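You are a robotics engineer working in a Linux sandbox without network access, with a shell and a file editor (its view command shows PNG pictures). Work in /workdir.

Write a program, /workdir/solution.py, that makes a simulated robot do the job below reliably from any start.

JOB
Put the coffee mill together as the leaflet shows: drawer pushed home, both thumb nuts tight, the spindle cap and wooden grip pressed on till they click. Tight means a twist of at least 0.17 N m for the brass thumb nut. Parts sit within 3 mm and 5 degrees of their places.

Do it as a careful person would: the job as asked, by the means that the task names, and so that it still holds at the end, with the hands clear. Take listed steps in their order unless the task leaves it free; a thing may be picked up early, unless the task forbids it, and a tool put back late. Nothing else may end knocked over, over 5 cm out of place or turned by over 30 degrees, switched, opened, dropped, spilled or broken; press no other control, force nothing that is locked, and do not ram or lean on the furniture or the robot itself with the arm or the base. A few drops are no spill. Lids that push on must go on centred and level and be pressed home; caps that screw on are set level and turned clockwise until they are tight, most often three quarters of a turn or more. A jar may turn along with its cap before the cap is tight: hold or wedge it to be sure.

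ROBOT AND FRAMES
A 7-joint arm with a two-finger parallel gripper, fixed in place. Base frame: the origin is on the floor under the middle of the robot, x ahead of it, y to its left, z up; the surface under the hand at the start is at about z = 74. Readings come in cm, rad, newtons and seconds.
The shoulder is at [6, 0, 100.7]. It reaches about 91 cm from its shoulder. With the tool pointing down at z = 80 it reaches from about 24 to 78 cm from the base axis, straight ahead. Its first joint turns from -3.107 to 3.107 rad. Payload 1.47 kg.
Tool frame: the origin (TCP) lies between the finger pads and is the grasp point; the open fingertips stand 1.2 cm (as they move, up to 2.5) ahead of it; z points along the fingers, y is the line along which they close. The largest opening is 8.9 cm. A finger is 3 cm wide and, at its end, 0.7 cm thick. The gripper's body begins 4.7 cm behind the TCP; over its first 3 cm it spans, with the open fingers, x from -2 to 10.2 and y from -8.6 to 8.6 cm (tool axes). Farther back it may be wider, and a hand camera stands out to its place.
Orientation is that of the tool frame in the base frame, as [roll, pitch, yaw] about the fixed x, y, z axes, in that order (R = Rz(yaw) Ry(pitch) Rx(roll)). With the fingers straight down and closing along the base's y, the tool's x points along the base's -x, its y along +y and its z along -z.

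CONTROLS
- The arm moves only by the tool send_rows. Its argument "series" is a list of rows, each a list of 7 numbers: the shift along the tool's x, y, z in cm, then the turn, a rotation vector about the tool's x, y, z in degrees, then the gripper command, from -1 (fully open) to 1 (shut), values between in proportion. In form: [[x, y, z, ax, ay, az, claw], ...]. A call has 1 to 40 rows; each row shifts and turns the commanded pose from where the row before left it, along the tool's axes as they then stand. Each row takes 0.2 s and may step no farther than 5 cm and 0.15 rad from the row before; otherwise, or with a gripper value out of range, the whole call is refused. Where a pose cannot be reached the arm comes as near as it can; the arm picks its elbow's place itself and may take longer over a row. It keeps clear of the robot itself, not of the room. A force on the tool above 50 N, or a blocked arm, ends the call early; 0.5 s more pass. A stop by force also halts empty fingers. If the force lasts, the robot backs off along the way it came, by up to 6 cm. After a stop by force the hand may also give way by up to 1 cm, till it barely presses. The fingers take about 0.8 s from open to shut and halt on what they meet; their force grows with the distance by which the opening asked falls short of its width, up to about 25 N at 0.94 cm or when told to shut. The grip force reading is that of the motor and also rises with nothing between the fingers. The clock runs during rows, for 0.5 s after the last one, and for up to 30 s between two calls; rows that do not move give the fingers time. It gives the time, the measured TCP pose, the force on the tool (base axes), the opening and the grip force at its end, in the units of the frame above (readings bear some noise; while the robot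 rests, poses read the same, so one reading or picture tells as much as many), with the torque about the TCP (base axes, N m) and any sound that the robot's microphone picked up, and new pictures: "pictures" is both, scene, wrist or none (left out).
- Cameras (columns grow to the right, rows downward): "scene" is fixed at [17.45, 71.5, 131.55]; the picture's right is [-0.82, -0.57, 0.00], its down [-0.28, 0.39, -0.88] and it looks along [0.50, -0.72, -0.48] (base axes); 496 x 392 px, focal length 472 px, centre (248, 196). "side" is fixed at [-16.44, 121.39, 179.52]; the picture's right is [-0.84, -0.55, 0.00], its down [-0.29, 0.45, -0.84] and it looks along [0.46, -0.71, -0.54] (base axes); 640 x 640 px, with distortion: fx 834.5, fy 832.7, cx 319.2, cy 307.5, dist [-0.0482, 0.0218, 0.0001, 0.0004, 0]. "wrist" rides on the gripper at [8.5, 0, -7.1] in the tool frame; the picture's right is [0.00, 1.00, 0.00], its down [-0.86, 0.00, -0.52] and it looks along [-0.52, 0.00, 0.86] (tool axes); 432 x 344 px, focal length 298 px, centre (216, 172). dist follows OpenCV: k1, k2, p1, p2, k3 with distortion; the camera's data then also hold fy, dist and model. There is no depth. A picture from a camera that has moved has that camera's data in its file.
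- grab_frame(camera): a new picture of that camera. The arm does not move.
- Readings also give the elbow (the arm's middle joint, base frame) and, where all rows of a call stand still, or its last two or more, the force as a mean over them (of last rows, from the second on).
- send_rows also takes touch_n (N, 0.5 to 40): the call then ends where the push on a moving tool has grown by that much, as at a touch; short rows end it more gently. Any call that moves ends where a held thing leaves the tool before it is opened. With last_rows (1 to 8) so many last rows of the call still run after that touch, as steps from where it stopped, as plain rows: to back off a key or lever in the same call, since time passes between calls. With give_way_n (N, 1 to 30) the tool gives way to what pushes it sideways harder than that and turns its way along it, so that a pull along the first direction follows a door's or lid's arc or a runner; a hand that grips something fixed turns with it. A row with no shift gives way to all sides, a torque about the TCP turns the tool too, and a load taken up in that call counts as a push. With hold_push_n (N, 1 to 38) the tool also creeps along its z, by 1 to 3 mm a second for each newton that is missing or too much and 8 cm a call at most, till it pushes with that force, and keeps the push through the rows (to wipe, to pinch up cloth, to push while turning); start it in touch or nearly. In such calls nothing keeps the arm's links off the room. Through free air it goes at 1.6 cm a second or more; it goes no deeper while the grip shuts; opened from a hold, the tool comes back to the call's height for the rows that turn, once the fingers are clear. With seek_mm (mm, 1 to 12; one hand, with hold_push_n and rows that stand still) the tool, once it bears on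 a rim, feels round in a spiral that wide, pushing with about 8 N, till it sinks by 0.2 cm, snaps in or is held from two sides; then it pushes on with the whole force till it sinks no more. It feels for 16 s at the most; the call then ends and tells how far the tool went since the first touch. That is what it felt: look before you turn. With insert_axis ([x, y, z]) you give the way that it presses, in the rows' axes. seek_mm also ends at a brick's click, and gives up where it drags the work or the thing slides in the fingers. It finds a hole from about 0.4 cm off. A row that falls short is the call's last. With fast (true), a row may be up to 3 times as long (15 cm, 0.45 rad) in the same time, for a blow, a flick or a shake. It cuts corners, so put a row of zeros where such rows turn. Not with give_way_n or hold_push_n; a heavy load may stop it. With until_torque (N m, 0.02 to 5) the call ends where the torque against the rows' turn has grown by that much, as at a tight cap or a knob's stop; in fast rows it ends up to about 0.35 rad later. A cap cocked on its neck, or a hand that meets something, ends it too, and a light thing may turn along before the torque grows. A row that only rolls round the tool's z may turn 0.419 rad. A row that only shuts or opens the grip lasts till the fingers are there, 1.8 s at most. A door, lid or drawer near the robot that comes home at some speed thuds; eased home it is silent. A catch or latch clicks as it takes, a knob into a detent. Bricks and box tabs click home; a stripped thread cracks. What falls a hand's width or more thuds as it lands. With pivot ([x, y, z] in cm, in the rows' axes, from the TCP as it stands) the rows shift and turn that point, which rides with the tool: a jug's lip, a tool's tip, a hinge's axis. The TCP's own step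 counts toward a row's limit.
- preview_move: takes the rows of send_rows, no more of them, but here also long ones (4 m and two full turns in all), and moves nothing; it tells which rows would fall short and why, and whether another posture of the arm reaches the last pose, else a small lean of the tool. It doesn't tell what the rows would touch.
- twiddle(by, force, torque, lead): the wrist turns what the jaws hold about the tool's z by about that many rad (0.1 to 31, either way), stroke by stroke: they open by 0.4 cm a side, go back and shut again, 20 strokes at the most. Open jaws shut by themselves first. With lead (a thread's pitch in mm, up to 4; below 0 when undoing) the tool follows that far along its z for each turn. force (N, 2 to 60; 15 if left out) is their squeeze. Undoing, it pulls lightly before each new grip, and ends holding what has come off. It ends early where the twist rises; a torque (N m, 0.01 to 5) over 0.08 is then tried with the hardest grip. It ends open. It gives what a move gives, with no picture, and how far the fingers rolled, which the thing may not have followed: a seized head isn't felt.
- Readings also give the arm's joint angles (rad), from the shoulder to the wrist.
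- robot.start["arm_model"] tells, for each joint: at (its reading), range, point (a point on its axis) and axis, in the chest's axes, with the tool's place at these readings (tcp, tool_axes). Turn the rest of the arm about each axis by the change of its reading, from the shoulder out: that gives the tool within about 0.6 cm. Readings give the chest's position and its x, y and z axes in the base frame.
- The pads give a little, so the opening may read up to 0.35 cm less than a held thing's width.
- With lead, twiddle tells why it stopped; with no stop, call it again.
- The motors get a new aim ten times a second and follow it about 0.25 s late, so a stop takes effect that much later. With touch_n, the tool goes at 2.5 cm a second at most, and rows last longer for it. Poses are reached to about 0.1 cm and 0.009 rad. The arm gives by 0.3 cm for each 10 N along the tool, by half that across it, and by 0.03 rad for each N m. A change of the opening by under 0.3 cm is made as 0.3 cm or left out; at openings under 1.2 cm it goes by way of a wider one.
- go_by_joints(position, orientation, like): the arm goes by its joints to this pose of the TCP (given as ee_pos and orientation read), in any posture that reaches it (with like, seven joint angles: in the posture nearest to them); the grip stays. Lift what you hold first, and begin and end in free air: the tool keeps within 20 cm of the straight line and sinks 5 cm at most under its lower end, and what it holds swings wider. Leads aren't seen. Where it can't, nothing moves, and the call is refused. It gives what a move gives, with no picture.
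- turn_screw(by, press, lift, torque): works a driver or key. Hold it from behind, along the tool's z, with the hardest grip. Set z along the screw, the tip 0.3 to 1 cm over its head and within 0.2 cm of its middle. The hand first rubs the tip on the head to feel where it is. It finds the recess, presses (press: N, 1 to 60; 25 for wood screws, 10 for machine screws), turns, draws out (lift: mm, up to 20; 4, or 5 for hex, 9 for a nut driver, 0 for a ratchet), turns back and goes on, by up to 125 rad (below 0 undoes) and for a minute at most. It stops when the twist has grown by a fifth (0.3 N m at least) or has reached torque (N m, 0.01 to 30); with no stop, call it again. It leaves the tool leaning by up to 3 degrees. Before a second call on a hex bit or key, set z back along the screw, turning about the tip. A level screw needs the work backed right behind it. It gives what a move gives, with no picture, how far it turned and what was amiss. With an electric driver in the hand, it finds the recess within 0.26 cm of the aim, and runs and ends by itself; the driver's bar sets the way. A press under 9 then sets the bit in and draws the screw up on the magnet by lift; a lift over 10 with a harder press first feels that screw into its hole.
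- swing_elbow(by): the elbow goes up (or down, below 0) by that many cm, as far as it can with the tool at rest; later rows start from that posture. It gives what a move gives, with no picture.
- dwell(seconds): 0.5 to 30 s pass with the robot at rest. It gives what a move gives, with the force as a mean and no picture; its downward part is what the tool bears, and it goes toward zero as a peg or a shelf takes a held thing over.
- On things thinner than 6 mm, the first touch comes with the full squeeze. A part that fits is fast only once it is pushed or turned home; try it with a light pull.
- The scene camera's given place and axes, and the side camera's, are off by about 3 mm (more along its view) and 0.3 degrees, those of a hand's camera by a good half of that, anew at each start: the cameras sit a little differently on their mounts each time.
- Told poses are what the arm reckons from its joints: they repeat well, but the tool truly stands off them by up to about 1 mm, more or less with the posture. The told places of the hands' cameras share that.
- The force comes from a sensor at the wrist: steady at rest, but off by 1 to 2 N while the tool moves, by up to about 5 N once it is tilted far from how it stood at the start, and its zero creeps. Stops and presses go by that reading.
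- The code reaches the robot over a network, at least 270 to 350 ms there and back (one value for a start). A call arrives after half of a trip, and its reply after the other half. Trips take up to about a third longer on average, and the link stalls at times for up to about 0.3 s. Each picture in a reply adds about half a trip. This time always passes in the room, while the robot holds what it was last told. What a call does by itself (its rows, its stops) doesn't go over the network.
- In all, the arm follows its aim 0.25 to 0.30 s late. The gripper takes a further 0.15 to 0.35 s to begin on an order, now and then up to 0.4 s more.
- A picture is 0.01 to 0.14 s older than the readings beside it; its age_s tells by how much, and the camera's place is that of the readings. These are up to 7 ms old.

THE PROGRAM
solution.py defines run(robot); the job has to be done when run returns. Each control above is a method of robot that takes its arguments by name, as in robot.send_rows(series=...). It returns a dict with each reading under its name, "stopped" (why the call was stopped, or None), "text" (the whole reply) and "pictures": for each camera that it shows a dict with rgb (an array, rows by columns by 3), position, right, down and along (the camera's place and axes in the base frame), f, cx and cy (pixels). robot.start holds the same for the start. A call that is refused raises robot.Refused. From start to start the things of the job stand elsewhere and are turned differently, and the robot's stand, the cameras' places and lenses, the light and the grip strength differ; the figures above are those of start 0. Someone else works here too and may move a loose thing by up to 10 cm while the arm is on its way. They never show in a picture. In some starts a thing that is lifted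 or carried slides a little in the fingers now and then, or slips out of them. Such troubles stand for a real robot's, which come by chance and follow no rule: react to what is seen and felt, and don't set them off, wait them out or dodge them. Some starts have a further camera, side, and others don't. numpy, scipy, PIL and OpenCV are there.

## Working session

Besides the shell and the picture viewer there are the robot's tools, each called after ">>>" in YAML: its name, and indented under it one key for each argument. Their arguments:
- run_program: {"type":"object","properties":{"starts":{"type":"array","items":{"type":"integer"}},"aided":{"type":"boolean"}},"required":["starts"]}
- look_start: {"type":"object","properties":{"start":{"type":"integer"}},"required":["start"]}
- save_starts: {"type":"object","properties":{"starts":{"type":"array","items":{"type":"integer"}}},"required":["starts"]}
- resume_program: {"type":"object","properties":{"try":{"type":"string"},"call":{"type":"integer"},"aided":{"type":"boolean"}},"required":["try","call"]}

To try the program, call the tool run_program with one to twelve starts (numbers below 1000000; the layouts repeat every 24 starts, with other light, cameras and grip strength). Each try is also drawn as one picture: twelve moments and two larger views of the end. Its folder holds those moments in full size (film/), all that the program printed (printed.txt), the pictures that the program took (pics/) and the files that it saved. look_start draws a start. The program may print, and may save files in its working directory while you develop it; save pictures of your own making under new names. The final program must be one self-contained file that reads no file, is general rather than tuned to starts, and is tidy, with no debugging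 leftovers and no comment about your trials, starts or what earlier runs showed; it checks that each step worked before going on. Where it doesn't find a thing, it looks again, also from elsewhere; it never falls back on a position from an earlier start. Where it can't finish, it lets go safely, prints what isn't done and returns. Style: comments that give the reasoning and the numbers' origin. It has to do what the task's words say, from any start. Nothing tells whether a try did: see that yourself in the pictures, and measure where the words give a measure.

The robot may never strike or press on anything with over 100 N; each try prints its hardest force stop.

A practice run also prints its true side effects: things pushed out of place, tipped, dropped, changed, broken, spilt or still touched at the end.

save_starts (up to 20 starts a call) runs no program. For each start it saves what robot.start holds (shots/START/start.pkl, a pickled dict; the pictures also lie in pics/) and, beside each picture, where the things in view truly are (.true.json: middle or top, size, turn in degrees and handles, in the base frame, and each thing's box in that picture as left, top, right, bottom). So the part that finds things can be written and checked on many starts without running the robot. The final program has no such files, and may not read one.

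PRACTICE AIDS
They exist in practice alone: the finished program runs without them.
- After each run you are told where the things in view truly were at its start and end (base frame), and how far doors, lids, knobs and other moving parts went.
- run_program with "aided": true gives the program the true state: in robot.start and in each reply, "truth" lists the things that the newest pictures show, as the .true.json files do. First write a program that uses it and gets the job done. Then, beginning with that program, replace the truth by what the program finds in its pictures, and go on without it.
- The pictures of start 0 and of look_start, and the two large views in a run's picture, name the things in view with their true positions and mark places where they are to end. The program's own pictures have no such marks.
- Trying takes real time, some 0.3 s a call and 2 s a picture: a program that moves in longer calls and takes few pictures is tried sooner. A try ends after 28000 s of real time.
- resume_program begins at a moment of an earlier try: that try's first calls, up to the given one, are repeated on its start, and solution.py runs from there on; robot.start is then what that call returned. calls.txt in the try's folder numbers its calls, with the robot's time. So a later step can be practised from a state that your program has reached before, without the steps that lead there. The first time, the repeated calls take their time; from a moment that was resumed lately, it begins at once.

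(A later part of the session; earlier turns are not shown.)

```bash
cd /workdir; cat src/j_job.py
```

```text
# ---------------------------------------------------------------- the job

# Where to try when a part misses an opening: the openings catch it from about 0.15 cm off.
PECKS = np.array([(0, 0, 0)] * 2 + [radius * turn(Z, angle)[:3, 0] for radius, angles in (
    (0.16, (0, 180, 60, 240, 120, 300)), (0.32, (0, 180, 45, 225, 135, 315, 90, 270))) for angle in angles])
WOBBLY = ("spindle", "crank")       # the spindle leans on its foot, and the crank turns with it
SAG = shift(z=0.09) @ turn(Y, 4)    # the crank hangs in the play of its hexagon


class Job(Handler):
    """The steps of the leaflet."""

    def mounted(self, name):
        return next(part for part in self.parts if part.name == name and part.seat is not None)

    def frame(self, guide):
        """The mill's frame as it would be if a mounted part sat exactly in its seat."""
        return self.mill.pose if guide == "mill" else self.mounted(guide).pose @ inverse(self.mounted(guide).seat)

    def refit_guide(self, guide, views):
        """Fit the mill, and the part on it that the next one has to fit, if enough of them shows."""
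        others = self.things() + [self.held] * bool(self.held)
        if not self.refit_mill(views) and evidence(self.mill, views, others)[1] > 600 * len(views):
            raise Trouble("the mill is not where it was")
        if guide == "mill":
            return
        part = self.mounted(guide)
        seat, starts = self.mill.pose @ part.seat, [part.pose]
        end = {"spindle": SPINDLE_END, "crank": CRANK_END}.get(guide, part.shape)
        others.remove(part)
        if sum(len(view.outline(Thing(end, part.pose), others)) for view in views) < 40:
            return
        doubt = (0.15, 0.15, 0.001, 0.001, 0.001, 0.001)
        if guide == "spindle":          # till the bush is on, its end can be 1.5 cm to any side
            x, y, _ = (inverse(seat) @ best_shift(end, seat, views, lattice(1.7, 0.08))[1])[:3, 3] / 12
            starts.append(seat @ nudge(np.array([0, 0, 0, -y, x, 0])))
            doubt = (0.06, 0.06, 0.001, 3, 3, 0.001)
        if guide == "crank":            # one picture can't tell how far it sags
            turned = max((best_shift(CRANK, seat @ turn(Z, yaw) @ SAG, views, lattice(0.15, 0.15))
                          for yaw in np.arange(-90, 90, 1.5)), key=first)[1]
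            starts, sag = (starts + [turned], 0.001) if len(views) == 1 else ([turned], 1.5)
            doubt = (0.03, 0.03, 0.001, 0.001, sag, 5)
        guesses = [Thing(part.shape, start) for start in starts]
        scores = [fit(guess, views, others, doubt, self.mill.pose, (4, 2.5, 2, 1.5), pivot=np.zeros(3)) for guess in guesses]
        if max(scores) > 0.33:          # one picture has to speak clearly for a jump
            part.pose = guesses[np.argmax(scores - 0.1 / len(views) ** 2 * np.arange(len(scores)))].pose
        LOG("guide", guide, np.round(scores, 2), (inverse(self.mill.pose) @ part.pose @ inverse(part.seat) @ shift(z=19))[:3, 3], np.degrees(rotation_vector(inverse(self.mill.pose) @ self.frame(guide))))  #D

    def sight_crank(self):
        """Look where the crank points.  Gives its angle from the leaflet's direction."""
        self.refit_guide("crank", self.look_at(self.mounted("crank"), 3))
        return heading((inverse(self.mill.pose) @ self.frame("crank"))[:3, 0])

    def work(self, poses, force=3.0):
        """Move the held part through poses while it is pressed lightly down."""
        self.move(*poses, step=0.1, degrees=2, hold_push_n=force, insert_axis=(-self.arm.aim[2, :3]).tolist())

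    def circle(self, radius, twist):
        """Free a part that hangs on an edge: twice round a small circle, with one twist to and fro."""
        start, axis = self.arm.aim, self.held.pose[:3, 3]
        self.work([raised(turn(Z, twist * np.sin(np.radians(angle / 2)), axis) @ start, radius * turn(Z, angle)[:3, 0])
                   for angle in range(0, 720, 45)] + [start], 4 if twist else 3)

    def snug(self, seat):
        """A lid has only 0.2 cm of play between the bridge and the hopper's rim.  So it is
        laid on the rim, slid up to the bridge, and worked along that till it drops in."""
        self.push(raised(self.arm.aim, -0.55 * seat[:3, 1]))
        LOG("snug", (inverse(seat) @ self.held.pose)[:3, 3], self.arm.force)  #D
        start = self.arm.aim
        self.work([raised(start, side * seat[:3, 0]) for side in (0.2, -0.2, 0.1, -0.1, 0)])
        LOG("snug", (inverse(seat) @ self.held.pose)[:3, 3], self.arm.force)  #D
        self.push(raised(self.arm.aim, -0.6 * Z))

    def caught(self):
        """Whether the held part is on a pin, which stops it to both sides.  It is
        tried the way that the fingers close, since along the pads it could swing."""
        start, way = self.arm.aim, unit(self.arm.aim[:3, 1] * [1, 1, 0])
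        for side in (1, -1):
            free = self.push(raised(start, 0.55 * side * way))
            LOG("caught?", not free, (self.arm.pose[:3, 3] - start[:3, 3]) @ way, self.arm.force)  #D
            self.move(start, step=0.2)
            if free:
                return False
        return True

    def lower(self, step, goal):
        """Bring the held part down through its gates to a goal in the mill's frame.  Part and gate
        are fitted in the same picture, so the errors of the camera and of the arm drop out."""
        arm, part = self.arm, self.held
        middle = carry(goal, part.shape.middle)[2]
        floor = step.seat[2, 3] + middle - carry(step.seat, part.shape.middle)[2]

        def tool_at(gate, height, peck=PECKS[0]):
            frame, aside = self.frame(gate.guide), gate.aside * step.seat[:3, 1] + (height - floor) * Z
            if gate.guide == "spindle":     # the part follows its lean, but stays level
                frame = raised(self.mill.pose, carry(frame, height * Z) - carry(self.mill.pose, height * Z))
            return shift(*peck) @ frame @ shift(*aside) @ goal @ inverse(self.hold)

        def foot(gate):
            frame = self.mill.pose if gate.guide == "spindle" else self.frame(gate.guide)
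            return carry(inverse(frame), part.middle)[2] - middle + floor

        def sight(gate, known_height=False):
            view = self.look()
            self.gauge(view, np.cross(view.tool[:3, 1], Z) if known_height else Z,
                       threaded=gate != step.gates[0] and step.gates[0].guide == "spindle")
            self.refit_guide(gate.guide, [view])
            SHOW("sight_" + part.name, [view], [part, self.mill] + [p for p in self.parts if p.seat is not None and p.name == gate.guide], self.things() + [part], True)  #D
            room = self.planner().crowding(tool_at(gate, floor + 0.4)[None, None], self.grasp.width)[0]
            if np.isinf(room) or not self.gauged:
                raise Trouble(f"the {part.name} has slid too far in the fingers")

        def depth(gate):
            """How far the part is through a gate.  The crank's end gives by 0.4 cm under a push."""
            return gate.height - 0.4 * (gate.guide == "crank") - foot(gate)

        def through(gate, peck, circling):
            """Try a spot.  A nut's thread may catch at once, so there the stud is felt for sideways."""
            deep = max(foot(gate) + depth(gate) - 0.75, floor - 0.3)
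            if self.push(tool_at(gate, gate.height + 0.4, peck), 0.4):
                self.push(tool_at(gate, deep, peck))
            if circling and depth(gate) < 0.42:
                self.circle(0.11, step.twist * (gate.guide == "bridge"))
                self.push(tool_at(gate, deep, peck))
            LOG("gate", gate.height, int(circling), round(foot(gate), 2), arm.force, (inverse(self.frame(gate.guide) @ step.seat) @ part.pose)[:2, 3])  #D
            if part.name == "nut" and -0.1 < depth(gate) <= 0.42:
                return self.caught()
            return depth(gate) > 0.42

        def sink(gate, below, peck):
            """Go on down to a height.  One that seemed through but soon sticks may only have slid in the fingers."""
            end = below - 0.35 * (below == floor and not step.drop)     # to be sure of touching the seat
            if below < foot(gate) - 0.6:
                self.push(tool_at(gate, below + 0.4, peck), 0.3)
            if foot(gate) > end + 0.15:
                self.push(tool_at(gate, end, peck))
            if part.name == "lid":          # on the rim it is 0.3 cm short, on the bridge 0.9
                LOG("lid", round(foot(gate), 2), arm.force)  #D
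                if on_rim := -0.3 < foot(gate) - floor < 0.62:
                    self.snug(self.mill.pose @ step.seat)
                return on_rim and foot(gate) > floor - 0.4
            for radius in (0.12, 0.22):
                LOG("stall?", round(foot(gate), 2), round(below, 2), arm.force)  #D
                if foot(gate) > below + 0.17:
                    self.circle(radius, step.twist * (below == floor))
                    self.push(tool_at(gate, end))
            return foot(gate) < below + 0.3 or depth(gate) > 0.6 or part.name == "nut"

        self.travel(tool_at(step.gates[0], step.gates[0].height + 2.2))
        for gate, below in zip(step.gates, [gate.height + 0.6 for gate in step.gates[1:]] + [floor]):
            for number, peck in enumerate(PECKS):
                error = foot(gate) - gate.height
                rested = number % 7 == 1 and abs(error) < 0.35 and gate.guide != "crank"
                if rested:          # resting on the gate tells how deep the part sits in the fingers
                    self.hold = inverse(arm.pose) @ raised(part.pose, -error * Z)
                if number:
                    back = 2.2 if number % 7 == 1 and gate == step.gates[0] else 0.6
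                    self.move(raised(arm.aim, (back + max(0, -error)) * Z), step=0.4)
                if not number or number % 7 == 1:
                    sight(gate, rested)
                if through(gate, peck, number > 0) and sink(gate, below, peck):
                    break
            else:
                raise Trouble(f"the {part.name} does not go into its place")
        LOG("lowered", round(foot(gate), 2), round(floor, 2), arm.force)  #D

    def slide_in(self, step):
        """Set the drawer's far end on the mill's foot, which leads into the opening, and slide it in."""
        def tool_at(out, up, nose, aside=0.0):
            return (self.mill.pose @ step.seat @ shift(aside, -out, up)
                    @ turn(X, -nose, DRAWER.bounds[1]) @ inverse(self.hold))

        self.travel(tool_at(12.1, 2.5, 2))
        self.gauge(self.look())
        self.push(tool_at(12.1, 0.6, 2), 0.4)
        for up, aside in itertools.product((-0.08, 0.12), (0, 0.2, -0.2, 0.4, -0.4)):
            self.move(tool_at(11.9, up, 2, aside), step=0.2)
            entered = self.push(tool_at(10.3, up, 1.5, aside), 0.12, 5)
            LOG("drawer", up, aside, entered, carry(inverse(self.mill.pose), self.held.pose[:3, 3]), self.arm.force)  #D
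            if not entered:
                continue
            for lift in (0, 0.25, -0.2):        # it may rub on the floor or the roof
                self.move(raised(self.arm.aim, lift * Z), step=0.2)
                if self.push(tool_at(DRAWER_OUT, 0.05 + lift, 0.3, aside / 2), 0.3, 6):
                    return
                LOG("drawer", carry(inverse(self.mill.pose), self.held.pose[:3, 3]), self.arm.force)  #D
            if length(self.held.pose[:3, 3] - carry(self.mill.pose, step.seat[:3, 3])) < 6.5:   # the roof keeps it from tipping
                return
        self.move(tool_at(12.1, 0.1, 2), tool_at(12.1, 3, 2), step=0.5)
        raise Trouble("the drawer does not go into its opening")

    def push_drawer(self, part, step):
        """Ease the drawer home with the edge of the shut fingers on its knob."""
        def tool_at(out):
            return (self.mill.pose @ step.seat @ shift(0, -4.7 - out, 1.75 + finger_reach(0)) @ hand_down(90))

        out = length(part.pose[:3, 3] - (self.mill.pose @ step.seat)[:3, 3])
        self.arm.grip(0)
        self.travel(backed(tool_at(out + 1), HOVER))
        if self.push(tool_at(out + 1), 0.5):
            self.push(tool_at(0.8), 0.3, 8)
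            self.push(tool_at(-0.5), 0.08, 8)   # the mill itself slides at about 14 N
            LOG("pushed", (inverse(tool_at(0)) @ self.arm.pose)[:3, 3], self.arm.force)  #D
        self.move(self.arm.aim @ shift(-1))
        self.move(backed(self.arm.aim, HOVER + 2))

    def tighten(self, part, step):
        """Run the nut down its stud in strokes of the wrist, till two of them in a row end at the torque.
        The thread advances about 0.1 cm a turn, so it takes some eight strokes."""
        arm, stud = self.arm, carry(self.mill.pose, step.seat[:3, 3])
        bearing = heading(stud - arm.shoulder) + 150

        def tool_at(tips):
            return shift(*stud[:2], tips + finger_reach(2.4)) @ hand_down(bearing)

        def spin(angle, **options):
            return arm.glide(*(arm.aim @ turn(Z, share * angle / 3) for share in (1, 2, 3)), degrees=20, **options)

        tips = max(part.pose[2, 3] + 0.1, stud[2] + 0.35)   # they stay clear of the bridge
        arm.grip(3.6)
        self.travel(backed(tool_at(tips), HOVER))
        self.refit_guide("mill", [self.look()])
        stud, stops = carry(self.mill.pose, step.seat[:3, 3]), 0
        if not self.push(tool_at(tips), 0.3):
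            self.move(backed(arm.aim, HOVER))
            raise Trouble("the fingers met something on their way to the nut")
        for stroke in range(16):
            arm.grip(0)
            # Weak fingers slip on the nut at about 0.2 N m, so after a while less is asked.
            torque, zero = TIGHT + (0.035 if stroke < 10 else 0.012), arm.twist
            spin(300, until_torque=torque, **({"hold_push_n": 3} if not stroke else {}))
            stops = stops + 1 if "torque grew" in arm.stopped or abs(arm.twist - zero) > torque else 0
            LOG("stroke", stroke, stops, arm.opening, arm.pose[:3, 3] - stud, arm.force, round(arm.twist - zero, 3))  #D
            if stops == 2:
                break
            arm.grip(3.5)
            spin(wrap(heading(arm.aim[:3, 0]) - bearing + 150) - 150)
            tips = max(tips - 0.09, stud[2] + 0.35)
            arm.glide(tool_at(tips))
        self.release(3.6)
        if stops < 2:
            raise Trouble("the nut has not come tight")

    def press(self, part, step):
        """Press on the part's top with the shut fingertips, harder and harder till it clicks."""
        arm, top = self.arm, carry(part.pose, part.shape.bounds[1, 2] * Z)
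        tool = shift(*top + finger_reach(0) * Z) @ hand_down(heading(top - arm.shoulder))
        if arm.clicked:
            return
        arm.grip(0)
        self.travel(backed(tool, 3))
        self.push(backed(tool, 0.5), 0.4)
        self.push(backed(tool, -0.8))
        for force in (8, 14, 20, 26, 32, 38):
            arm.send([[0, 0, 0, 0, 0, 0, 1]] * 12, hold_push_n=force)
            LOG("press", force, arm.pose[:3, 3] - tool[:3, 3], arm.force, arm.clicked)  #D
            if arm.clicked:
                break
        else:                   # a push fit may need 45 N; plain rows stop by themselves at 50
            arm.send([[0, 0, 0.1, 0, 0, 0, 1]] * 8)
        arm.aim = arm.pose
        self.move(backed(tool, 0.5), step=0.3)
        self.move(backed(tool, 4))
        if not arm.clicked:
            raise Trouble(f"the {part.name} has not clicked")

    def examine(self, part, step):
        """Look at a part on the mill, from more sides if in doubt.  Gives how far short of
        its seat it is; one that is out of line counts as loose, and one not seen as lost."""
        guide, views = step.gates[-1].guide if step.gates else "mill", []
        # The smaller the part, the less a fit tells of its lean; on the spindle it leans along.
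        slant = max(10 * (guide in WOBBLY or part.name in WOBBLY), 2.5 + 14 / part.shape.size)
        for count in (2, 4):
            views = self.look_at(part, count, views=views)
            self.refit_guide("spindle" if guide == "burr" else guide, views)    # the bridge will hide the spindle
            seat, others = self.frame(guide) @ step.seat, self.things(part)
            way, found = seat[:3, 2] if step.gates else -seat[:3, 1], []
            for start in (part.pose, best_shift(part.shape, seat, views, np.arange(-0.2, 9, 0.1)[:, None] * way)[1]):
                guess = Thing(part.shape, start)
                found.append((fit(guess, views, others, (0.4, 0.4, 0.4, 5, 5, 5 if part.spins else 0.001), start), guess.pose))
            worth, pose = max(found, key=first)
            error = carry(pose, part.shape.middle * Z) - carry(seat, part.shape.middle * Z)
            short, aside = error @ way, length(np.cross(error, way))
            askew = max(angle_between(pose[:3, k], seat[:3, k]) for k in ((0, 2) if part.name == "lid" else (2,)))
            LOG("examine", part.name, [round(f[0], 2) for f in found], "short %.2f aside %.2f askew %.1f" % (short, aside, askew))  #D
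            SHOW("examine_" + part.name, views, [Thing(part.shape, pose)], others)  #D
            if worth > 0.47 and aside < (1 if part.name in ("spindle", "drawer") else 0.38) and askew < slant:
                # All but the two with play rest flat, whatever the fit's noise says.
                part.pose = pose if part.name in WOBBLY else raised(seat, carry(pose, part.shape.middle) - carry(seat, part.shape.middle))
                if count > 2 or not step.slack < short < 0.45:
                    return short
        if worth < FAIR:
            part.lose()
            raise Trouble(f"the {part.name} is not to be seen in its place")
        part.pose, part.seat = pose, None
        raise Trouble(f"the {part.name} is not in line with its place")

    def mount(self, part, step):
        """Take a loose part and put it on the mill.  If no grasp does for both, it is first moved to a handier spot."""
        if step.name == "grip":
            self.sight_crank()
        views, frame = self.find(part), self.frame("crank" if step.name == "grip" else "mill")
        seat, lift = frame @ step.seat, LIFT * Z
        error = part.middle - carry(seat, part.shape.middle)
        if length(error) < 0.15 and angle_between(part.alike(part.pose)[:, :3, 2], Z).min() < 10:
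            part.seat, part.pose = step.seat, seat      # it has slid into its seat by itself
            return
        if step.gates:
            if length(error[:2]) < 1.5:                 # it hangs above its seat
                lift = max(LIFT, TABLE + step.gates[0].height + 1 - carry(part.pose, part.shape.skin)[:, 2].min()) * Z
            entry = (step.gates[0].height - step.seat[2, 3] + 2.2) * Z
            goals = part.alike(raised(seat, (step.proud + step.drop) * Z))
        else:
            entry, goals = (DRAWER_OUT - 12) * seat[:3, 1], (seat @ shift(0, -DRAWER_OUT))[None]
        planner = self.planner(part)
        planner.things = [Thing(SPINDLE, self.mill.pose @ thing.seat) if thing.shape is SPINDLE and thing.seat is not None
                          else thing for thing in planner.things]   # a leaning spindle gives way
        plan = planner.carrying(part, lift, goals, 0, entry)
        LOG("plan", part.name, round(planner.cost, 1), plan and (round(plan[0].cost, 1), round(angle_between((plan[1] @ plan[0].tool)[:3, 2], -Z)), round(angle_between((plan[2] @ plan[0].tool)[:3, 2], -Z))))  #D
        if plan is None:
            return self.set_aside(part, views, lift=lift)
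        self.arm.clicked = False
        self.take(part, *plan[:2], views, lift)
        try:
            self.lower(step, inverse(frame) @ plan[2]) if step.gates else self.slide_in(step)
        except Trouble:
            if self.held and step.gates and length(part.middle[:2] - seat[:2, 3]) < 6:     # straight up and off again
                lowest = carry(part.pose, part.shape.skin)[:, 2].min()
                self.push(raised(self.arm.aim, max(0, TABLE + step.gates[0].height + 1.5 - lowest) * Z), 0.4, 12)
            raise
        self.release()
        # From here on its pose is kept close to the seat's, whichever way round it went on.
        part.seat, part.pose = step.seat, raised(seat, part.middle - carry(seat, part.shape.middle))

    def do(self, step):
        """Carry out a step, and look that it has worked."""
        finish = {"drawer": self.push_drawer, "nut": self.tighten, "cap": self.press, "grip": self.press}.get(step.name)
        seat = carry(self.mill.pose, step.seat[:3, 3])
        started = step.gates[0].height - step.seat[2, 3] + 0.1 if step.gates else 7
        part = min((part for part in self.parts if part.name == step.name and part.seat is None),
                   key=lambda part: 999 if part.pose is None else length(part.middle - seat))
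        for attempt in range(12):
            try:
                if part.seat is None:
                    self.mount(part, step)
                if part.seat is None:
                    continue
                short, fast = self.examine(part, step), False
                if finish and short < started:
                    finish(part, step)
                    short, fast = self.examine(part, step), bool(step.proud)
                if short < max(step.slack, 0.27 * (attempt > 2)):   # the task allows 0.3 cm
                    return
                part.seat = part.seat if fast or step.name == "drawer" else None
                raise Trouble(f"the {part.name} is {short:.1f} cm short of its seat")
            except Trouble as trouble:
                self.recover(trouble)
        raise Trouble(f"the {part.name} did not get into its place")

    def aim_crank(self):
        """Pressing the cap and the grip may have turned the crank.  Lead it back with the fingers loosely round the grip."""
        def tool_at(angle):
            return self.mill.pose @ turn(Z, angle) @ shift(THROW, 0, 19.3 + finger_reach(3.1)) @ hand_down()

        for _ in range(3):
            angle = self.sight_crank()
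            grip = self.mounted("grip")
            grip.pose = self.frame("crank") @ grip.seat
            if abs(angle) < 2.5:
                return
            self.arm.grip(4.8)
            self.travel(backed(tool_at(angle), HOVER))
            if self.push(tool_at(angle), 0.4):
                self.arm.grip(3.1)      # the gap to either side is worth a degree
                self.move(*map(tool_at, np.linspace(angle, -np.sign(angle), 6)), step=0.3, touch_n=10)
                grip.pose = self.mill.pose @ SAG @ grip.seat
            self.release(4.8)
        raise Trouble("the crank does not point as in the leaflet")

    def right_spindle(self):
        """The presses leave the spindle leaning toward the crank in the play of its bearings.  Take it by the
        cap, first across the crank and then along it, rock it over, and leave it on the mill's axis."""
        for yaw in (0, 90):
            self.arm.grip(3.6)
            self.travel(backed(self.mill.pose @ shift(z=18.5 + finger_reach(1.8)) @ hand_down(yaw), HOVER))
            self.refit_guide("mill", [self.look()])
            tool = self.mill.pose @ shift(z=18.5 + finger_reach(1.8)) @ hand_down(yaw)
            if self.push(tool, 0.3):
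                self.arm.grip(0)
                LOG("right", yaw, self.arm.opening, self.arm.force)  #D
                if yaw:
                    self.move(raised(tool, -0.55 * self.mill.pose[:3, 0]), step=0.05, touch_n=5)
                    LOG("rocked", (inverse(self.mill.pose) @ self.arm.pose)[:3, 3], self.arm.force)  #D
                    self.move(tool, step=0.1)
            self.release(3.6)
        LOG("END angle", self.sight_crank(), self.arm.clicked); END(self)  #D

    def withdraw(self):
        """Leave the hand empty and well above the mill."""
        try:
            if self.held:
                self.let_go()
            self.travel(shift(self.arm.shoulder[0] + 36, 0, 110) @ hand_down())
            self.arm.grip(WIDEST)
        except Trouble as trouble:
            print("The hand stays where it is:", trouble)


def run(robot):
    job, steps = Job(robot), list(STEPS)
    try:
        job.take_stock()
        job.bring_mill()
        while steps:
            CHECKPOINT(job, steps)  #D
            job.do(steps[0])
            steps.pop(0)
        job.aim_crank()
        LOG("BEFORE"); END(job)  #D
        job.right_spindle()
        print("The mill is put together.")
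    except Trouble as trouble:
        print(f"Stopped: {trouble}.  Not done:", ", ".join(step.name for step in steps) or "the crank's direction")
    job.withdraw()
```

```bash
cd /workdir; cat src/i_handle.py
```

```text
# ---------------------------------------------------------------- handling things

TOUCH = 4.0                     # N; the force reading wanders by 1 to 2 N while the tool moves
LIFT = 3.0                      # frees a part from the boards' pegs and from the spindle's holder


class Handler(Scout):
    """Takes parts, sets them down, and shifts the mill."""

    def push(self, goal, step=0.1, force=TOUCH):
        """Move till something is met.  A stop may be mere noise, so a second push has to confirm it."""
        for attempt in range(5):
            start = self.arm.pose
            if self.move(goal, step=step, touch_n=force):
                return True
            if attempt and length(self.arm.pose[:3, 3] - start[:3, 3]) < 0.08:
                break
            step = min(step, 0.15)
        return length(self.arm.pose[:3, 3] - goal[:3, 3]) < 0.08

    def take(self, part, grasp, start, views, lift):
        """Close the fingers on a part, lift it, and look how it sits in them."""
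        arm, part.pose = self.arm, start
        arm.grip(grasp.opening)
        self.travel(backed(start @ grasp.tool, HOVER))
        view, others = self.look(), self.things(part)
        before, seen = score(part, views, others), len(view.outline(part, others)) > 30
        lean = 3 if part.shape.size > 2.5 else 0.3
        fit(part, views + [view], others, (0.3, 0.3, 0.2, lean, lean, 3 if part.spins else 0.001), start, reaches=(3, 2, 1.5))
        LOG("take", part.name, round(before, 2), round(score(part, [view], others), 2), seen, part.middle - carry(start, part.shape.middle))  #D
        SHOW("take_" + part.name, [view], [part], others)  #D
        if seen and score(part, [view], others) < 0.4 * before:
            raise Trouble(f"the {part.name} is no longer where it was seen")
        tool = part.pose @ grasp.tool
        if not (self.push(backed(tool, 1.2), 0.5) and self.push(tool, 0.2)) and length(arm.pose[:3, 3] - tool[:3, 3]) > 0.25:
            self.move(backed(arm.aim, HOVER))
            self.barred.append(tool)
            self.review(part)
            raise Trouble(f"the fingers met something on their way to the {part.name}")
        arm.grip(0)
        LOG("grip", arm.opening, grasp.width, (inverse(tool) @ arm.pose)[:3, 3])  #D
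        if abs(arm.opening - grasp.width) > 0.35:
            width = arm.opening
            part.phantoms += [part.middle] * (width < 0.25)
            self.release(max(grasp.opening, width + 0.6))
            if width > grasp.width:
                self.barred.append(tool)
            raise Trouble(f"the fingers closed to {width:.1f} cm on the {part.name}, not to {grasp.width:.1f}")
        # The pads centre the part between them; along them it stays where it was.
        self.held, self.grasp, self.gauged, part.seat = part, grasp, True, None
        self.hold = shift(*(inverse(arm.pose) @ tool)[:3, 3] * [1, 0, 1]) @ inverse(grasp.tool)
        if not self.push(raised(arm.aim, lift), 0.5, 12):
            self.release()
            raise Trouble(f"the {part.name} is caught on something")
        view = self.look()      # so far its place is equally unsure in all directions
        self.gauge(view, np.cross(part.middle - view.camera[:3, 3], view.tool[:3, 1]))
        sunk = (carry(start, part.shape.skin) + lift)[:, 2].min() - carry(part.pose, part.shape.skin)[:, 2].min()
        if sunk > 0.7:          # it may still be on its peg
            self.push(raised(arm.aim, sunk * Z), 0.5, 12)

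    def gauge(self, view, way=Z, threaded=False):
        """Find how the held part sits between the pads.  It can only slide along them and swing round
        the line on which they close.  One picture can't tell a shift along its line of sight, so the `way`
        in which the part may be a little off is given.  A long slide is sought the way that it would fall."""
        part, tool, others = self.held, view.tool, self.things()
        pinch = carry(self.grasp.tool, (finger_reach(self.grasp.width) - 0.6) * Z)

        def axes(way):
            across = unit(np.cross(tool[:3, 1], way))
            return np.transpose([across, tool[:3, 1], np.cross(across, tool[:3, 1])])

        def refined(pose, way, slide, swing):
            guess = Thing(part.shape, pose)
            fit(guess, [view], others, (0.001, 0.1, slide, rock, swing, rock), axes(way), reaches, True, pinch)
            return *evidence(guess, [view], others, True), guess.pose

        # The pads hold a small part, and the crank's hub, truer than a picture can tell.
        start, reaches = tool @ self.hold, (3, 2, 1.5)
        rock, swing = (1, 1.5) if part.shape.size > 2.5 and part.shape is not CRANK else (0.001, 0.4)
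        if part.shape is HOPPER:        # the pads roll on its curved wall
            rock, reaches = 3, (7, 5, 3, 2, 1.5)
            start = max((refined(turn(tool[:3, 0], roll, carry(start, pinch)) @ start, way, 0.15, 2)
                         for roll in range(-9, 10, 3)), key=first)[2]
        shown, total, kept = refined(start, way, 0.15, swing)
        across, _, down = axes(Z).T
        offsets = lattice(3.5, 0.12, across, down)
        bias = 0.12 * np.sqrt(2 * np.abs(offsets @ across) + 0.15 * np.abs(offsets @ down))
        rough = []
        for swing in () if threaded else range(-100, 101, 4):
            swung = turn(tool[:3, 1], swing, carry(start, pinch)) @ start
            scores = view.sweep(part.shape, swung, offsets, True) - bias - 0.001 * abs(swing)
            rough.append((scores.max(), swing, shift(*offsets[scores.argmax()]) @ swung))
        # Some edge of the room always fits a part of which little shows, so then a slide has to be clearly better.
        found, margin = [(shown / total, kept)], np.interp(total, (500, 1000), (0.12, 0.06))
        for _, swing, guess in sorted(rough, key=first)[-4:]:
            shown, own, guess = refined(guess, Z, 0.3, 3)
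            found.append((shown / max(own, 0.8 * total) - margin - 0.003 * min(abs(swing), 40), guess))
        worth, pose = max(found, key=first)
        change = inverse(tool) @ pose @ inverse(self.hold)  #D
        LOG("gauge", part.name, round(total), [round(f[0], 2) for f in found], carry(pose, pinch) - carry(tool @ self.hold, pinch), np.degrees(rotation_vector(change)), self.arm.opening)  #D
        self.hold, part.pose, self.gauged = inverse(tool) @ pose, pose, worth > 0.2
        SHOW("gauge_" + part.name, [view], [part], others, True)  #D

    def release(self, opening=None):
        """Open the fingers and draw them straight back."""
        self.held = None
        self.arm.grip(opening or self.grasp.opening)
        self.move(backed(self.arm.aim, 1.5), step=0.5)
        self.move(backed(self.arm.aim, HOVER - 1.5))

    def rests(self, part, reserved):
        """Poses in which a part could be let go over a free spot of the table, each with a cost.  Upright is
        best.  A round part that has to lie is so turned that a hand leaning by 55 degrees gets at its top."""
        spots = np.c_[GRID[::4, ::4].reshape(-1, 2), np.full(GRID[::4, ::4, 0].size, TABLE + 0.5)]
        away = length((spots - self.arm.shoulder)[:, :2])
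        spots = spots[(away > (34 if tilt_of(part.pose) < 30 else 44)) & (away < 58) & (spots[:, 0] > 37)]
        room = clearance(dots(spots)[:, None], self.things(part) + reserved, False, part.shape.radius + 6)
        spot = spots[np.argmax(8 * room - length(spots - part.middle) + 30 * (length((spots - part.middle)[:, :2]) > 4))]
        yaws, drops = np.arange(0, 360, 20), (0, 0.4, 0.9)
        ways = [(turn(Z, yaw), drop, 6 * drop) for yaw in (yaws if part.spins else [0]) for drop in drops
                if part.shape is not SPINDLE]
        if part.spins:          # it falls flat when it is let go
            ways += [(turn(Z, yaw) @ turn(axis, lean), 0, 12 + abs(lean) / 3)
                     for yaw in yaws for axis in (X, Y) for lean in (-65, -35, 35, 65)]
        else:
            planner, hands = self.planner(part), np.array([shift(*spot + 2.7 * Z) @ hand_down(yaw + 180, 55) for yaw in yaws])
            retake = planner.awkwardness(hands) + planner.crowding(ways_in(hands), 4) + planner.stretching(ways_in(hands))
            ways += [(turn(Z, yaws[k]) @ turn(Y, lean), drop, min(retake[k], 30) + 6 + 6 * drop + 10 * part.moves)
                     for k in np.argsort(retake)[:6] for lean in (part.lies, 90)[:1 + (part.lies < 70)] for drop in drops]
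        poses, costs = [], []
        for attitude, drop, cost in ways:
            for pose in part.alike(attitude @ shift(*-part.shape.middle)):
                poses.append(shift(*spot[:2], TABLE + drop - carry(pose, part.shape.skin)[:, 2].min()) @ pose)
                costs.append(cost)
        return np.array(poses), np.array(costs, float)

    def put_down(self, reserved=()):
        """Set the held part down on a free spot."""
        part = self.held
        grasp = Grasp(inverse(self.hold), self.grasp.width, self.grasp.opening)
        poses, costs = self.rests(part, list(reserved))
        planner = self.planner()
        for drop in (0, 0.6, 1.5):      # the fingers may reach lower than the part
            tools = raised(poses, drop * Z) @ grasp.tool
            cost, number = planner.cheapest(grasp, tools, costs + planner.awkwardness(tools), LIFT * Z)
            if np.isfinite(cost):
                break
        else:
            raise Trouble(f"there is no place to put the {part.name} down")
        LOG("put_down", part.name, carry(poses[number], part.shape.middle), round(tilt_of(poses[number])), drop, round(cost, 1))  #D
        self.travel(raised(tools[number], (LIFT + (1 if self.gauged else 1.5 * part.shape.size)) * Z))
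        self.gauge(self.look())
        tool = raised(poses[number], drop * Z) @ inverse(self.hold)
        if angle_between(tool[:3, 2], self.arm.pose[:3, 2]) > 10:   # it has swung on the way; better let it topple
            tool = raised(self.arm.aim, (TABLE + drop - carry(part.pose, part.shape.skin)[:, 2].min()) * Z)
        if self.push(raised(tool, 0.7 * Z), 0.4):
            self.push(raised(tool, -0.5 * Z), 0.15)
        self.release()

    def set_aside(self, part, views, reserved=(), lift=LIFT * Z):
        plan = self.planner(part).carrying(part, lift, *self.rests(part, list(reserved)), LIFT * Z, 90)
        if plan is None:
            return self.rake(part)
        self.take(part, *plan[:2], views, lift)
        self.put_down(reserved)
        part.moves += 1

    def plan_rake(self, part, opening, tools):
        """The best of some hand poses for drawing a part 4 cm along the table, and the best way to draw it; or None."""
        skin, planner = carry(part.pose, part.shape.skin), self.planner(part)
        costs = planner.awkwardness(tools) + planner.crowding(ways_in(tools), opening) + planner.stretching(ways_in(tools))
        if opening:
            costs += Planner(self.arm, [part]).crowding(ways_in(tools), opening)
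        tools, costs = tools[best := np.argsort(costs)[:12]], costs[best]
        ways = np.array([4 * turn(Z, angle)[:3, 0] for angle in range(0, 360, 15)])
        paths = np.array([[raised(tool, share * way) for share in (0, 0.5, 1)] for way in ways for tool in tools])
        costs = costs + (planner.crowding(paths, opening) + planner.stretching(paths)).reshape(len(ways), -1)
        costs += 0.5 * np.maximum(0, length((part.middle + ways - self.arm.shoulder)[:, :2]) - 70)[:, None]
        for share in (0.15, 0.4, 0.7, 1):   # the part had better not run into anything
            costs -= 3 * clearance(dots((skin + share * ways[:, None] + 0.2 * Z).reshape(-1, 3)).reshape(len(ways), -1, 4),
                                   [thing for thing in planner.things if thing not in self.boards], False)[:, None]
        costs += np.random.default_rng(part.moves).random(costs.shape)      # a second try goes another way
        way, tool = np.unravel_index(costs.argmin(), costs.shape)
        return (tools[tool], ways[way]) if np.isfinite(costs.min()) else None

    def rake(self, part):
        """No proper grasp gets at a part, so it is drawn to where there is more room: nipped
        anyhow or, if the fingers can't get round it, with their shut tips set on its top."""
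        skin, wide = carry(part.pose, part.shape.skin), min(WIDEST, 2 * part.shape.size + 1)
        top = skin[skin[:, 2] > skin[:, 2].max() - 0.15].mean(0)
        for opening, point, leans, depth in ((wide, part.middle, range(0, 70, 10), 0.2), (0, top, (0,), 0)):
            plan = self.plan_rake(part, opening, np.array([
                shift(*point) @ hand_down(yaw, lean) @ shift(x, 0, depth - finger_reach(opening))
                for yaw in range(0, 360, 10) for lean in leans for x in (0, -1, 1)]))
            if plan:
                break
        else:
            raise Trouble(f"the fingers can't get at the {part.name}")
        tool, way = plan
        LOG("rake", part.name, opening, tool[:3, 3], round(angle_between(tool[:3, 2], -Z)), way)  #D
        part.moves += 1
        self.arm.grip(opening)
        self.travel(backed(tool, HOVER))
        if opening:
            self.push(tool, 0.3)
            self.arm.grip(0)
            LOG("nipped", self.arm.opening, self.arm.force)  #D
            self.push(raised(self.arm.aim, way + 0.2 * Z), 0.3, 8)
        elif not self.push(backed(tool, -0.5), 0.2):
            self.move(raised(self.arm.aim, way), step=0.2, hold_push_n=4)
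        self.arm.grip(opening)
        self.move(backed(self.arm.aim, HOVER))
        part.pose = raised(part.pose, way if opening else way / 2)

    def ways_for_mill(self, home, stuck):
        """The best way to slide the mill home: aside from its neighbours, to a spot where it can
        turn, round, and into place.  Gives the way's poses and the parts that are in it."""
        start = np.r_[self.mill.pose[:2, 3], heading(self.mill.pose[:3, 0])]
        end = np.r_[home[:2, 3], start[2] + wrap(heading(home[:3, 0]) - start[2])]
        corners = np.array([[start, start + aside, [*via, start[2]], [*via, end[2]], end] for aside in lattice(3, 1.5)
                            for via in end[:2] + list(itertools.product((3, 0, -3, -6, -9, -12, -15), (0, -2, 2)))])
        ways = np.concatenate([np.linspace(corners[:, leg], corners[:, leg + 1], count, axis=1)
                               for leg, count in enumerate((3, 8, 13, 6))], 1)
        costs = 0.1 * length(np.diff(corners[..., :2], axis=1)).sum(1)
        cos, sin = np.cos(np.radians(ways[..., 2:])), np.sin(np.radians(ways[..., 2:]))
        blocked = {}
        for thing in self.things(self.mill):
            points = carry(thing.pose, thing.shape.skin)
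            points = points[length(points[:, :2] - (start + end)[:2] / 2) < 36]
            if not len(points):
                continue
            x, y = (points[::len(points) // 90 + 1, k] - ways[..., k, None] for k in (0, 1))
            gaps = np.maximum(np.abs(x * cos + y * sin) - 8.8, np.abs(y * cos - x * sin + 0.25) - 8.0).min(-1)
            if thing in self.parts:     # at the end it must leave the fingers room, and the drawer its lane
                lane = np.maximum(np.abs(x * cos + y * sin) - 8, np.abs(y * cos - x * sin + 16) - 9)[:, -1].min(-1)
                blocked[thing] = (gaps.min(1) < np.minimum(1.0, gaps[:, 0] - 0.15)) | (gaps[:, -1] < 1.8) | (lane < 0)
                costs += blocked[thing] * (40 if thing in stuck else 4)
            else:
                costs += 6 * np.maximum(0, np.minimum(0.8, gaps[:, 0]) - gaps.min(1))
        best = costs.argmin()
        LOG("mill way", corners[best].round(1).tolist(), round(costs[best], 1), [part.name for part in blocked if blocked[part][best]])  #D
        way = [start]
        for corner in corners[best, 1:]:    # the mill twists in the fingers, so it is looked at every 3 cm or 15 degrees
            way += list(np.linspace(way[-1], corner, 1 + int(np.ceil(np.abs((corner - way[-1]) / (3, 3, 15)).max() - 0.1)))[1:])
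        return ([shift(x, y, TABLE) @ turn(Z, yaw) for x, y, yaw in way if abs(yaw - start[2]) < 125],
                [part for part in blocked if blocked[part][best]])

    def drag_mill(self, way):
        """Clamp the wall between the mill's well and its front or back, and slide the mill along."""
        arm, planner = self.arm, self.planner(self.mill)
        clamps = np.array([shift(0, side * 4.2, 10.35) @ hand_down(yaw) for side in (1, -1) for yaw in (0, 180)])
        tools = np.array(way) @ clamps[:, None]
        joints, reached = arm.solve(tools)
        wrist = np.unwrap(joints[:, 6].reshape(len(clamps), -1))
        costs = np.abs(wrist).max(1) + planner.crowding(tools, 5.8) + 10 * ~reached.reshape(len(clamps), -1).all(1)
        clamp = clamps[costs.argmin()]
        arm.grip(5.8)
        self.travel(backed(self.mill.pose @ clamp, HOVER))
        if not (self.refit_mill([self.look()]) and self.push(self.mill.pose @ clamp, 0.4)):
            self.move(backed(arm.aim, HOVER))
            raise Trouble("the fingers did not get into the mill's well")
        arm.grip(0)
        LOG("clamp", arm.opening)  #D
        for goal in way[1:] + way[-1:]:
            grasp = inverse(self.mill.pose) @ arm.aim
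            went = arm.glide(goal @ grasp, step=1.0, degrees=5)
            self.place_mill(arm.pose @ inverse(grasp))
            self.mill.pose = shift(*self.mill.pose[:2, 3], TABLE) @ turn(Z, heading(self.mill.pose[:3, 0]))
            found = self.search_mill([view := self.look()], 1.8, 18)
            if not (found and went) or angle_between((self.mill.pose @ clamp)[:3, 0], arm.pose[:3, 0]) > 23:
                break           # twisted any farther, the wall would lever the fingers open
            SHOW("drag", [view], [self.mill], self.things())  #D
            LOG("drag", self.mill.pose[:2, 3] - goal[:2, 3], round(wrap(heading(self.mill.pose[:3, 0]) - heading(goal[:3, 0]))), "lag", np.degrees(rotation_vector(inverse(self.mill.pose @ clamp) @ arm.pose))[2].round(), arm.opening, arm.force)  #D
        arm.glide(self.mill.pose @ clamp, step=0.5, degrees=5, touch_n=10)      # take the twist out of the grip
        self.release(6.0)

    def bring_mill(self):
        """Slide the mill to where the arm reaches all round it: between the boards,
        50 cm from the shoulder, with the drawer's opening toward the robot."""
        home = shift(self.arm.shoulder[0] + 50, np.mean([board.middle[1] for board in self.boards]), TABLE) @ turn(Z, -90)
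        stuck = []
        for _ in range(14):
            try:
                way, blockers = self.ways_for_mill(home, stuck)
                blockers = [part for part in blockers if part not in stuck]
                if blockers:
                    stuck.append(part := blockers[0])
                    lane = [Thing(DRAWER, home @ shift(0, -y)) for y in (16, 22)]
                    self.set_aside(part, self.find(part), [Thing(MILL, pose) for pose in (*way, home)] + lane)
                    stuck.pop()
                elif length(self.mill.pose[:3, 3] - home[:3, 3]) > 2.2 or angle_between(self.mill.pose[:3, 0], home[:3, 0]) > 8:
                    self.drag_mill(way)
                    self.check_mill()
                    stuck = []
                else:
                    return
            except Trouble as trouble:
                self.recover(trouble)
        raise Trouble("the mill could not be brought within reach")

    def let_go(self):
        """Set the held part down: on a free spot if one will do, and else on whatever is below it."""
        try:
            self.put_down()
        except Trouble:
            if not self.held:
                raise
            self.push(raised(self.arm.aim, (TABLE - self.arm.aim[2, 3]) * Z), 0.3)
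            self.release()

    def recover(self, trouble):
        """Get back to empty fingers in free air, with the mill's place known."""
        print("Trying again:", trouble)
        LOG("TROUBLE", trouble)  #D
        for remedy in [self.let_go] * bool(self.held) + [self.check_mill]:
            try:
                remedy()
            except Trouble as again:
                print("Trying again:", again)
                LOG("TROUBLE", again)  #D
```

```bash
cd /workdir; cat src/h_scout.py
```

```text
# ---------------------------------------------------------------- knowing where things are

class Scout:
    """Moves the hand among the things on the table, and keeps track of where they are."""

    def __init__(self, robot):
        self.robot, self.arm = robot, Arm(robot)
        self.lens = Lens(robot.start["pictures"]["wrist"], self.arm.pose)
        self.parts, self.boards, self.others = new_parts(), [], []
        self.mill = Thing(MILL)
        self.held = self.grasp = self.hold = None   # the part in the fingers, their grasp, its pose in the tool's frame
        self.gauged = True                          # whether the last picture bore that pose out
        self.barred = []                            # hand poses in which a grasp has failed

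    def things(self, *but):
        return [thing for thing in (*self.boards, self.mill, *self.others, *self.parts)
                if thing.pose is not None and thing is not self.held and thing not in but]

    def planner(self, *but):
        return Planner(self.arm, self.things(*but), self.barred)

    def look(self):
        return View(self.robot.grab_frame(camera="wrist")["pictures"]["wrist"], self.lens, self.arm.opening)

    def feel(self):
        """Note where the held part now is, and make sure that it is still between the pads."""
        if self.held is None:
            return
        part = self.held
        part.pose = self.arm.pose @ self.hold
        if "left the tool" in self.arm.stopped:
            self.arm.grip(0)    # the fingers close in on it again if it only slid
        if self.arm.opening < 0.25:
            self.held = None
            part.lose()
            raise Trouble(f"the {part.name} slipped out of the fingers")

    def move(self, *goals, **options):
        """Glide, and go on after a stop that only came from a hitch in the grip.  True if nothing was met."""
        for _ in range(4):
            arrived = self.arm.glide(*goals, **options)
            hitch = "left the tool" in self.arm.stopped
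            self.feel()
            if not hitch or len(goals) > 1:
                break
        return arrived

    def travel(self, goal):
        """Go to a pose by a way that is clear of all known things."""
        for _ in range(4):
            balls = hand_balls(round(self.arm.opening, 1))
            if self.held:
                balls = np.r_[balls, dots(carry(self.hold, self.held.shape.skin))]
            route = self.planner().route(goal, balls)
            LOG("route", goal[:3, 3], route and len(route))  #D
            if route is None:
                raise Trouble("there is no clear way for the hand")
            if all(self.arm.jump(joints) for joints in route):
                return self.feel()
            why = self.arm.stopped
            self.feel()
            if "left the tool" not in why:
                break
        raise Trouble(f"the arm was stopped on its way: {why}")

    def aimed(self, attitudes, eyes):
        """Tool poses with these attitudes that bring the camera to these points."""
        tools = np.array(attitudes)
        tools[..., :3, 3] = eyes - tools[..., :3, :3] @ self.lens.mount[:3, 3]
        return tools

    def survey(self):
        """Pictures of the whole table from three arcs round the shoulder.  The camera stays 34 cm
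        above it, where a picture spans 50 cm, and the fingertips 20 cm, above all that stands there."""
        start = raised(self.arm.pose, max(0, 110 - self.arm.pose[2, 3]) * Z)
        if self.mill.pose is None:
            self.arm.jump(self.arm.solve(start)[0][0])      # the elbow may start out low and to one side
        views, sense = [], -1 if self.arm.pose[1, 3] > 0 else 1
        for radius, pitch, span, count in ((44, 22, 54, 5), (60, 28, 54, 8), (76, 45, 49, 8)):
            for bearing in sense * np.linspace(-span, span, count):
                eye = self.arm.shoulder * [1, 1, 0] + radius * turn(Z, bearing)[:3, 0] + 108 * Z
                self.travel(self.aimed(hand_down(bearing, pitch), eye))
                if self.arm.opening < WIDEST - 0.2:
                    self.arm.grip(WIDEST)
                views.append(self.look())
            sense = -sense
        return views

    def look_at(self, thing, count=2, distance=None, views=()):
        """Add to some pictures of a thing till there are so many, from directions well apart.
        At the usual distance the thing fills the picture's middle, just beyond the fingertips."""
        views, distance = list(views), distance or 15 + 0.7 * thing.shape.size
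        points = carry(thing.pose, thing.shape.core[:16])
        attitudes = np.array([hand_down(yaw, pitch) for yaw in range(0, 360, 20) for pitch in (-12, 0, 15, 30, 45)] * 4)
        sights, farther = (attitudes @ self.lens.mount)[:, :3, 2], np.repeat([0, 3, 7, 13], len(attitudes) // 4)
        eyes = thing.middle - (distance + farther[:, None]) * sights
        tools, planner = self.aimed(attitudes, eyes), self.planner()
        costs = 0.15 * planner.awkwardness(tools) + farther / 3
        free = np.isfinite(costs) & (clearance(posed(tools, hand_balls(WIDEST)), planner.things, limit=2.1) > 2)
        eyes, sights, tools, costs = eyes[free], sights[free], tools[free], costs[free]
        if not len(tools):
            raise Trouble("the camera can't get near enough")
        joints = self.arm.solve(tools)[0]
        costs += planner.stretching(tools[:, None])
        checked = np.zeros(len(tools), bool)
        while len(views) < count:
            effort = 0.6 * np.abs(joints - self.arm.joints).max(1)
            for view in views:
                effort += 8 * np.maximum(0, 1 - angle_between(sights, thing.middle - view.camera[:3, 3]) / 50)
            while not checked[best := np.argmin(costs + effort)]:
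                checked[best] = True
                costs[best] += 6 * hidden(points, eyes[best], self.things(thing)).mean()
            if not np.isfinite(costs[best]):
                raise Trouble("the camera can't get near enough")
            self.travel(tools[best])
            if self.arm.opening < WIDEST - 0.2:
                self.arm.grip(WIDEST)
            views.append(self.look())
        return views

    def take_stock(self):
        """Find all that is on the table, and learn the camera's errors on the way."""
        views = self.survey()
        learn_table_tint(self.lens, views)
        self.boards, self.mill = find_boards(views), find_mill(views)
        calibrate(self.lens, views, [*self.boards, self.mill], [self.mill])
        self.others = [find_leaflet(views, self.boards[1])]
        self.others += find_clutter(views, [self.mill, *self.others])
        find_parts(self.parts, views, self.things(), [board.middle for board in self.boards])
        close = self.look_at(self.mill, 5, 23)
        face_front(self.mill, close)
        calibrate(self.lens, views + close, [*self.boards, self.mill], self.things(*self.boards))
        face_front(self.mill, close)
        for part in self.parts:         # wood on the bare table, say, is hard to tell from afar
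            if part.pose is None:
                self.inspect(part, self.search_table(part, views))
        LOG("lens", self.lens.error[:3, 3], np.degrees(rotation_vector(self.lens.error)), "missing", [p.name for p in self.parts if p.pose is None])  #D
        SHOW("mill", close, [self.mill], self.things())  #D

    def place_mill(self, pose):
        """What is on the mill goes along with it."""
        for part in self.parts:
            if part.seat is not None:
                part.pose = pose @ inverse(self.mill.pose) @ part.pose
        self.mill.pose = pose

    def refit_mill(self, views, doubt=0.3, reaches=(4, 2.5, 2, 1.5), guess=None):
        mill = Thing(MILL, self.mill.pose if guess is None else guess)
        worth = fit(mill, views, self.things(self.mill) + [self.held] * bool(self.held),
                    (doubt, doubt, 0.001, 0.001, 0.001, 10 * doubt), reaches=reaches)
        LOG("mill", round(worth, 2), "moved", mill.pose[:2, 3] - self.mill.pose[:2, 3], round(heading(mill.pose[:3, 0]) - heading(self.mill.pose[:3, 0]), 1))  #D
        if worth > FAIR:
            self.place_mill(mill.pose)
        return worth > FAIR

    def search_mill(self, views, reach, swing):
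        """Look for the mill within some distance and angle of where it was."""
        offsets = lattice(reach, 0.3)
        guesses = [best_shift(MILL, self.mill.pose @ turn(Z, yaw), views, offsets) for yaw in range(-swing, swing + 1, 2)]
        return self.refit_mill(views, 1.0, (8, 5, 3, 2), max(guesses, key=first)[1])

    def check_mill(self):
        """Make sure of where the mill stands; it may have been pushed, or moved by someone."""
        if not self.refit_mill(self.look_at(self.mill, 2, 26), 1.0, (8, 5, 3, 2)):
            self.search_mill(self.look_at(self.mill, 3, 36), 12, 44)
            if not self.refit_mill(self.look_at(self.mill, 2, 26), 1.0, (8, 5, 3, 2)):
                raise Trouble("the mill is not where it was")

    def confirm(self, part, views):
        """Fit a loose part afresh in close pictures, and give the score.  From afar, a small one that lies may pass for upright."""
        others, guess = self.things(part), Thing(part.shape, part.pose)
        fit(guess, views, others, (1, 1, 0.5, 15, 15, 15), reaches=(8, 5, 3, 2, 1.5))
        found = [(belief(part, guess.pose, views, others), guess.pose)]
        if found[0][0] < (0.8 if part.shape.size < 2.5 else SURE):
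            place = np.array([*part.middle[:2], carry(part.pose, part.shape.skin)[:, 2].min() + 0.9])
            found += [locate(part, views, others, [place], upright, 4) for upright in (True, False)]
        worth, part.pose = max(found, key=first)
        part.settle()
        LOG("confirm", part.name, [round(f[0], 2) for f in found], part.middle, round(tilt_of(part.pose)))  #D
        SHOW("confirm_" + part.name, views, [part], others)  #D
        return worth - 0.15 * sum(length(part.middle - phantom) < 1.5 for phantom in part.phantoms)

    def suspects(self, part, views, places):
        """The few poses at these places that the pictures speak for at all, the likeliest first."""
        others = self.things(part)
        LOG("search", part.name, part.last)  #D
        found = [max((locate(part, views, others, [place], upright, 3) for upright in (True, False)), key=first)
                 for place in places]
        LOG("suspects", part.name, [(round(w, 2), carry(p, part.shape.middle).round()) for w, p in sorted(found, key=first)[::-1][:4] if w])  #D
        return [pose for worth, pose in sorted(found, key=first)[::-1][:3] if worth > 0.3]

    def search_near(self, part):
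        views = self.look_at(Thing(CAP, shift(*part.last[:2], TABLE + 1)), 4, 32)
        return self.suspects(part, views, seeds(part, views, self.things(), TABLE + 1.5, [part.last], 8))

    def search_on_mill(self, part):
        """A part may lie on the mill at any height, so the search starts from each spot where a small ball would rest."""
        spots = self.mill.pose[:3, 3] + lattice(9, 1.2 + 0.8 * part.shape.size)
        columns = spots[:, None] + np.arange(17, 0, -0.4)[:, None] * Z
        gaps = clearance(dots(columns.reshape(-1, 3))[:, None], self.things(), limit=0.6).reshape(len(spots), -1)
        spots = columns[np.arange(len(spots)), np.argmax(gaps < 0.5, 1)] + 0.6 * Z
        return self.suspects(part, self.look_at(Thing(CAP, self.mill.pose @ shift(z=11)), 4, 22), spots)

    def search_table(self, part, views=None):
        views, homes = views or self.survey(), [thing.middle for thing in (*self.boards, self.mill)]
        return self.suspects(part, views, seeds(part, views, self.things(), TABLE + 1.5, homes, 16))

    def inspect(self, part, poses):
        """Look closely at poses till one is clearly the part's, and else take the best.
        Gives the pictures that show it there, or None."""
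        best = FAIR, None, None
        for pose in poses:
            try:
                part.pose = pose
                worth = self.confirm(part, views := self.look_at(part))
                best = max(best, (worth, part.pose, views), key=first)
            except Trouble as trouble:
                print(f"No close look for the {part.name}:", trouble)
            part.pose = None
            if best[0] > CLEAR:
                break
        part.pose = best[1]
        return best[2]

    def find(self, part):
        """Get close pictures of a loose part.  If it isn't where it was, look ever farther round for it."""
        if part.pose is not None:
            part.last = part.middle
            if views := self.inspect(part, [part.pose]):
                return views
        searches = [self.search_table, self.search_on_mill]
        if part.last is not None:
            searches = [self.search_near] + searches
            if length((part.last - self.mill.middle)[:2]) < 14:
                searches = searches[-1:] + searches[:-1]

        def leads():
            for search in searches:
                try:
                    yield from search(part)
                except Trouble as trouble:
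                    print(f"A search for the {part.name} was given up:", trouble)

        if views := self.inspect(part, leads()):
            return views
        raise Trouble(f"the {part.name} is nowhere to be seen")

    def review(self, thing):
        """Something unforeseen is near a thing.  Someone may have put a part there from up to
        10 cm away, so make sure of each loose one that a look from afar doesn't show in its place."""
        views = self.look_at(Thing(CAP, shift(*thing.middle)), 3, 34)
        for part in self.parts:
            near = part.pose is not None and length(part.middle - thing.middle) < 15 + part.shape.size + thing.shape.size
            if near and part is not thing and part.seat is None:
                guess = Thing(part.shape, part.pose)
                if fit(guess, views, self.things(part), (0.2, 0.2, 0.2, 1, 1, 1), reaches=(3, 2, 1.5)) < FAIR:
                    LOG("review", part.name)  #D
                    self.find(part)
```

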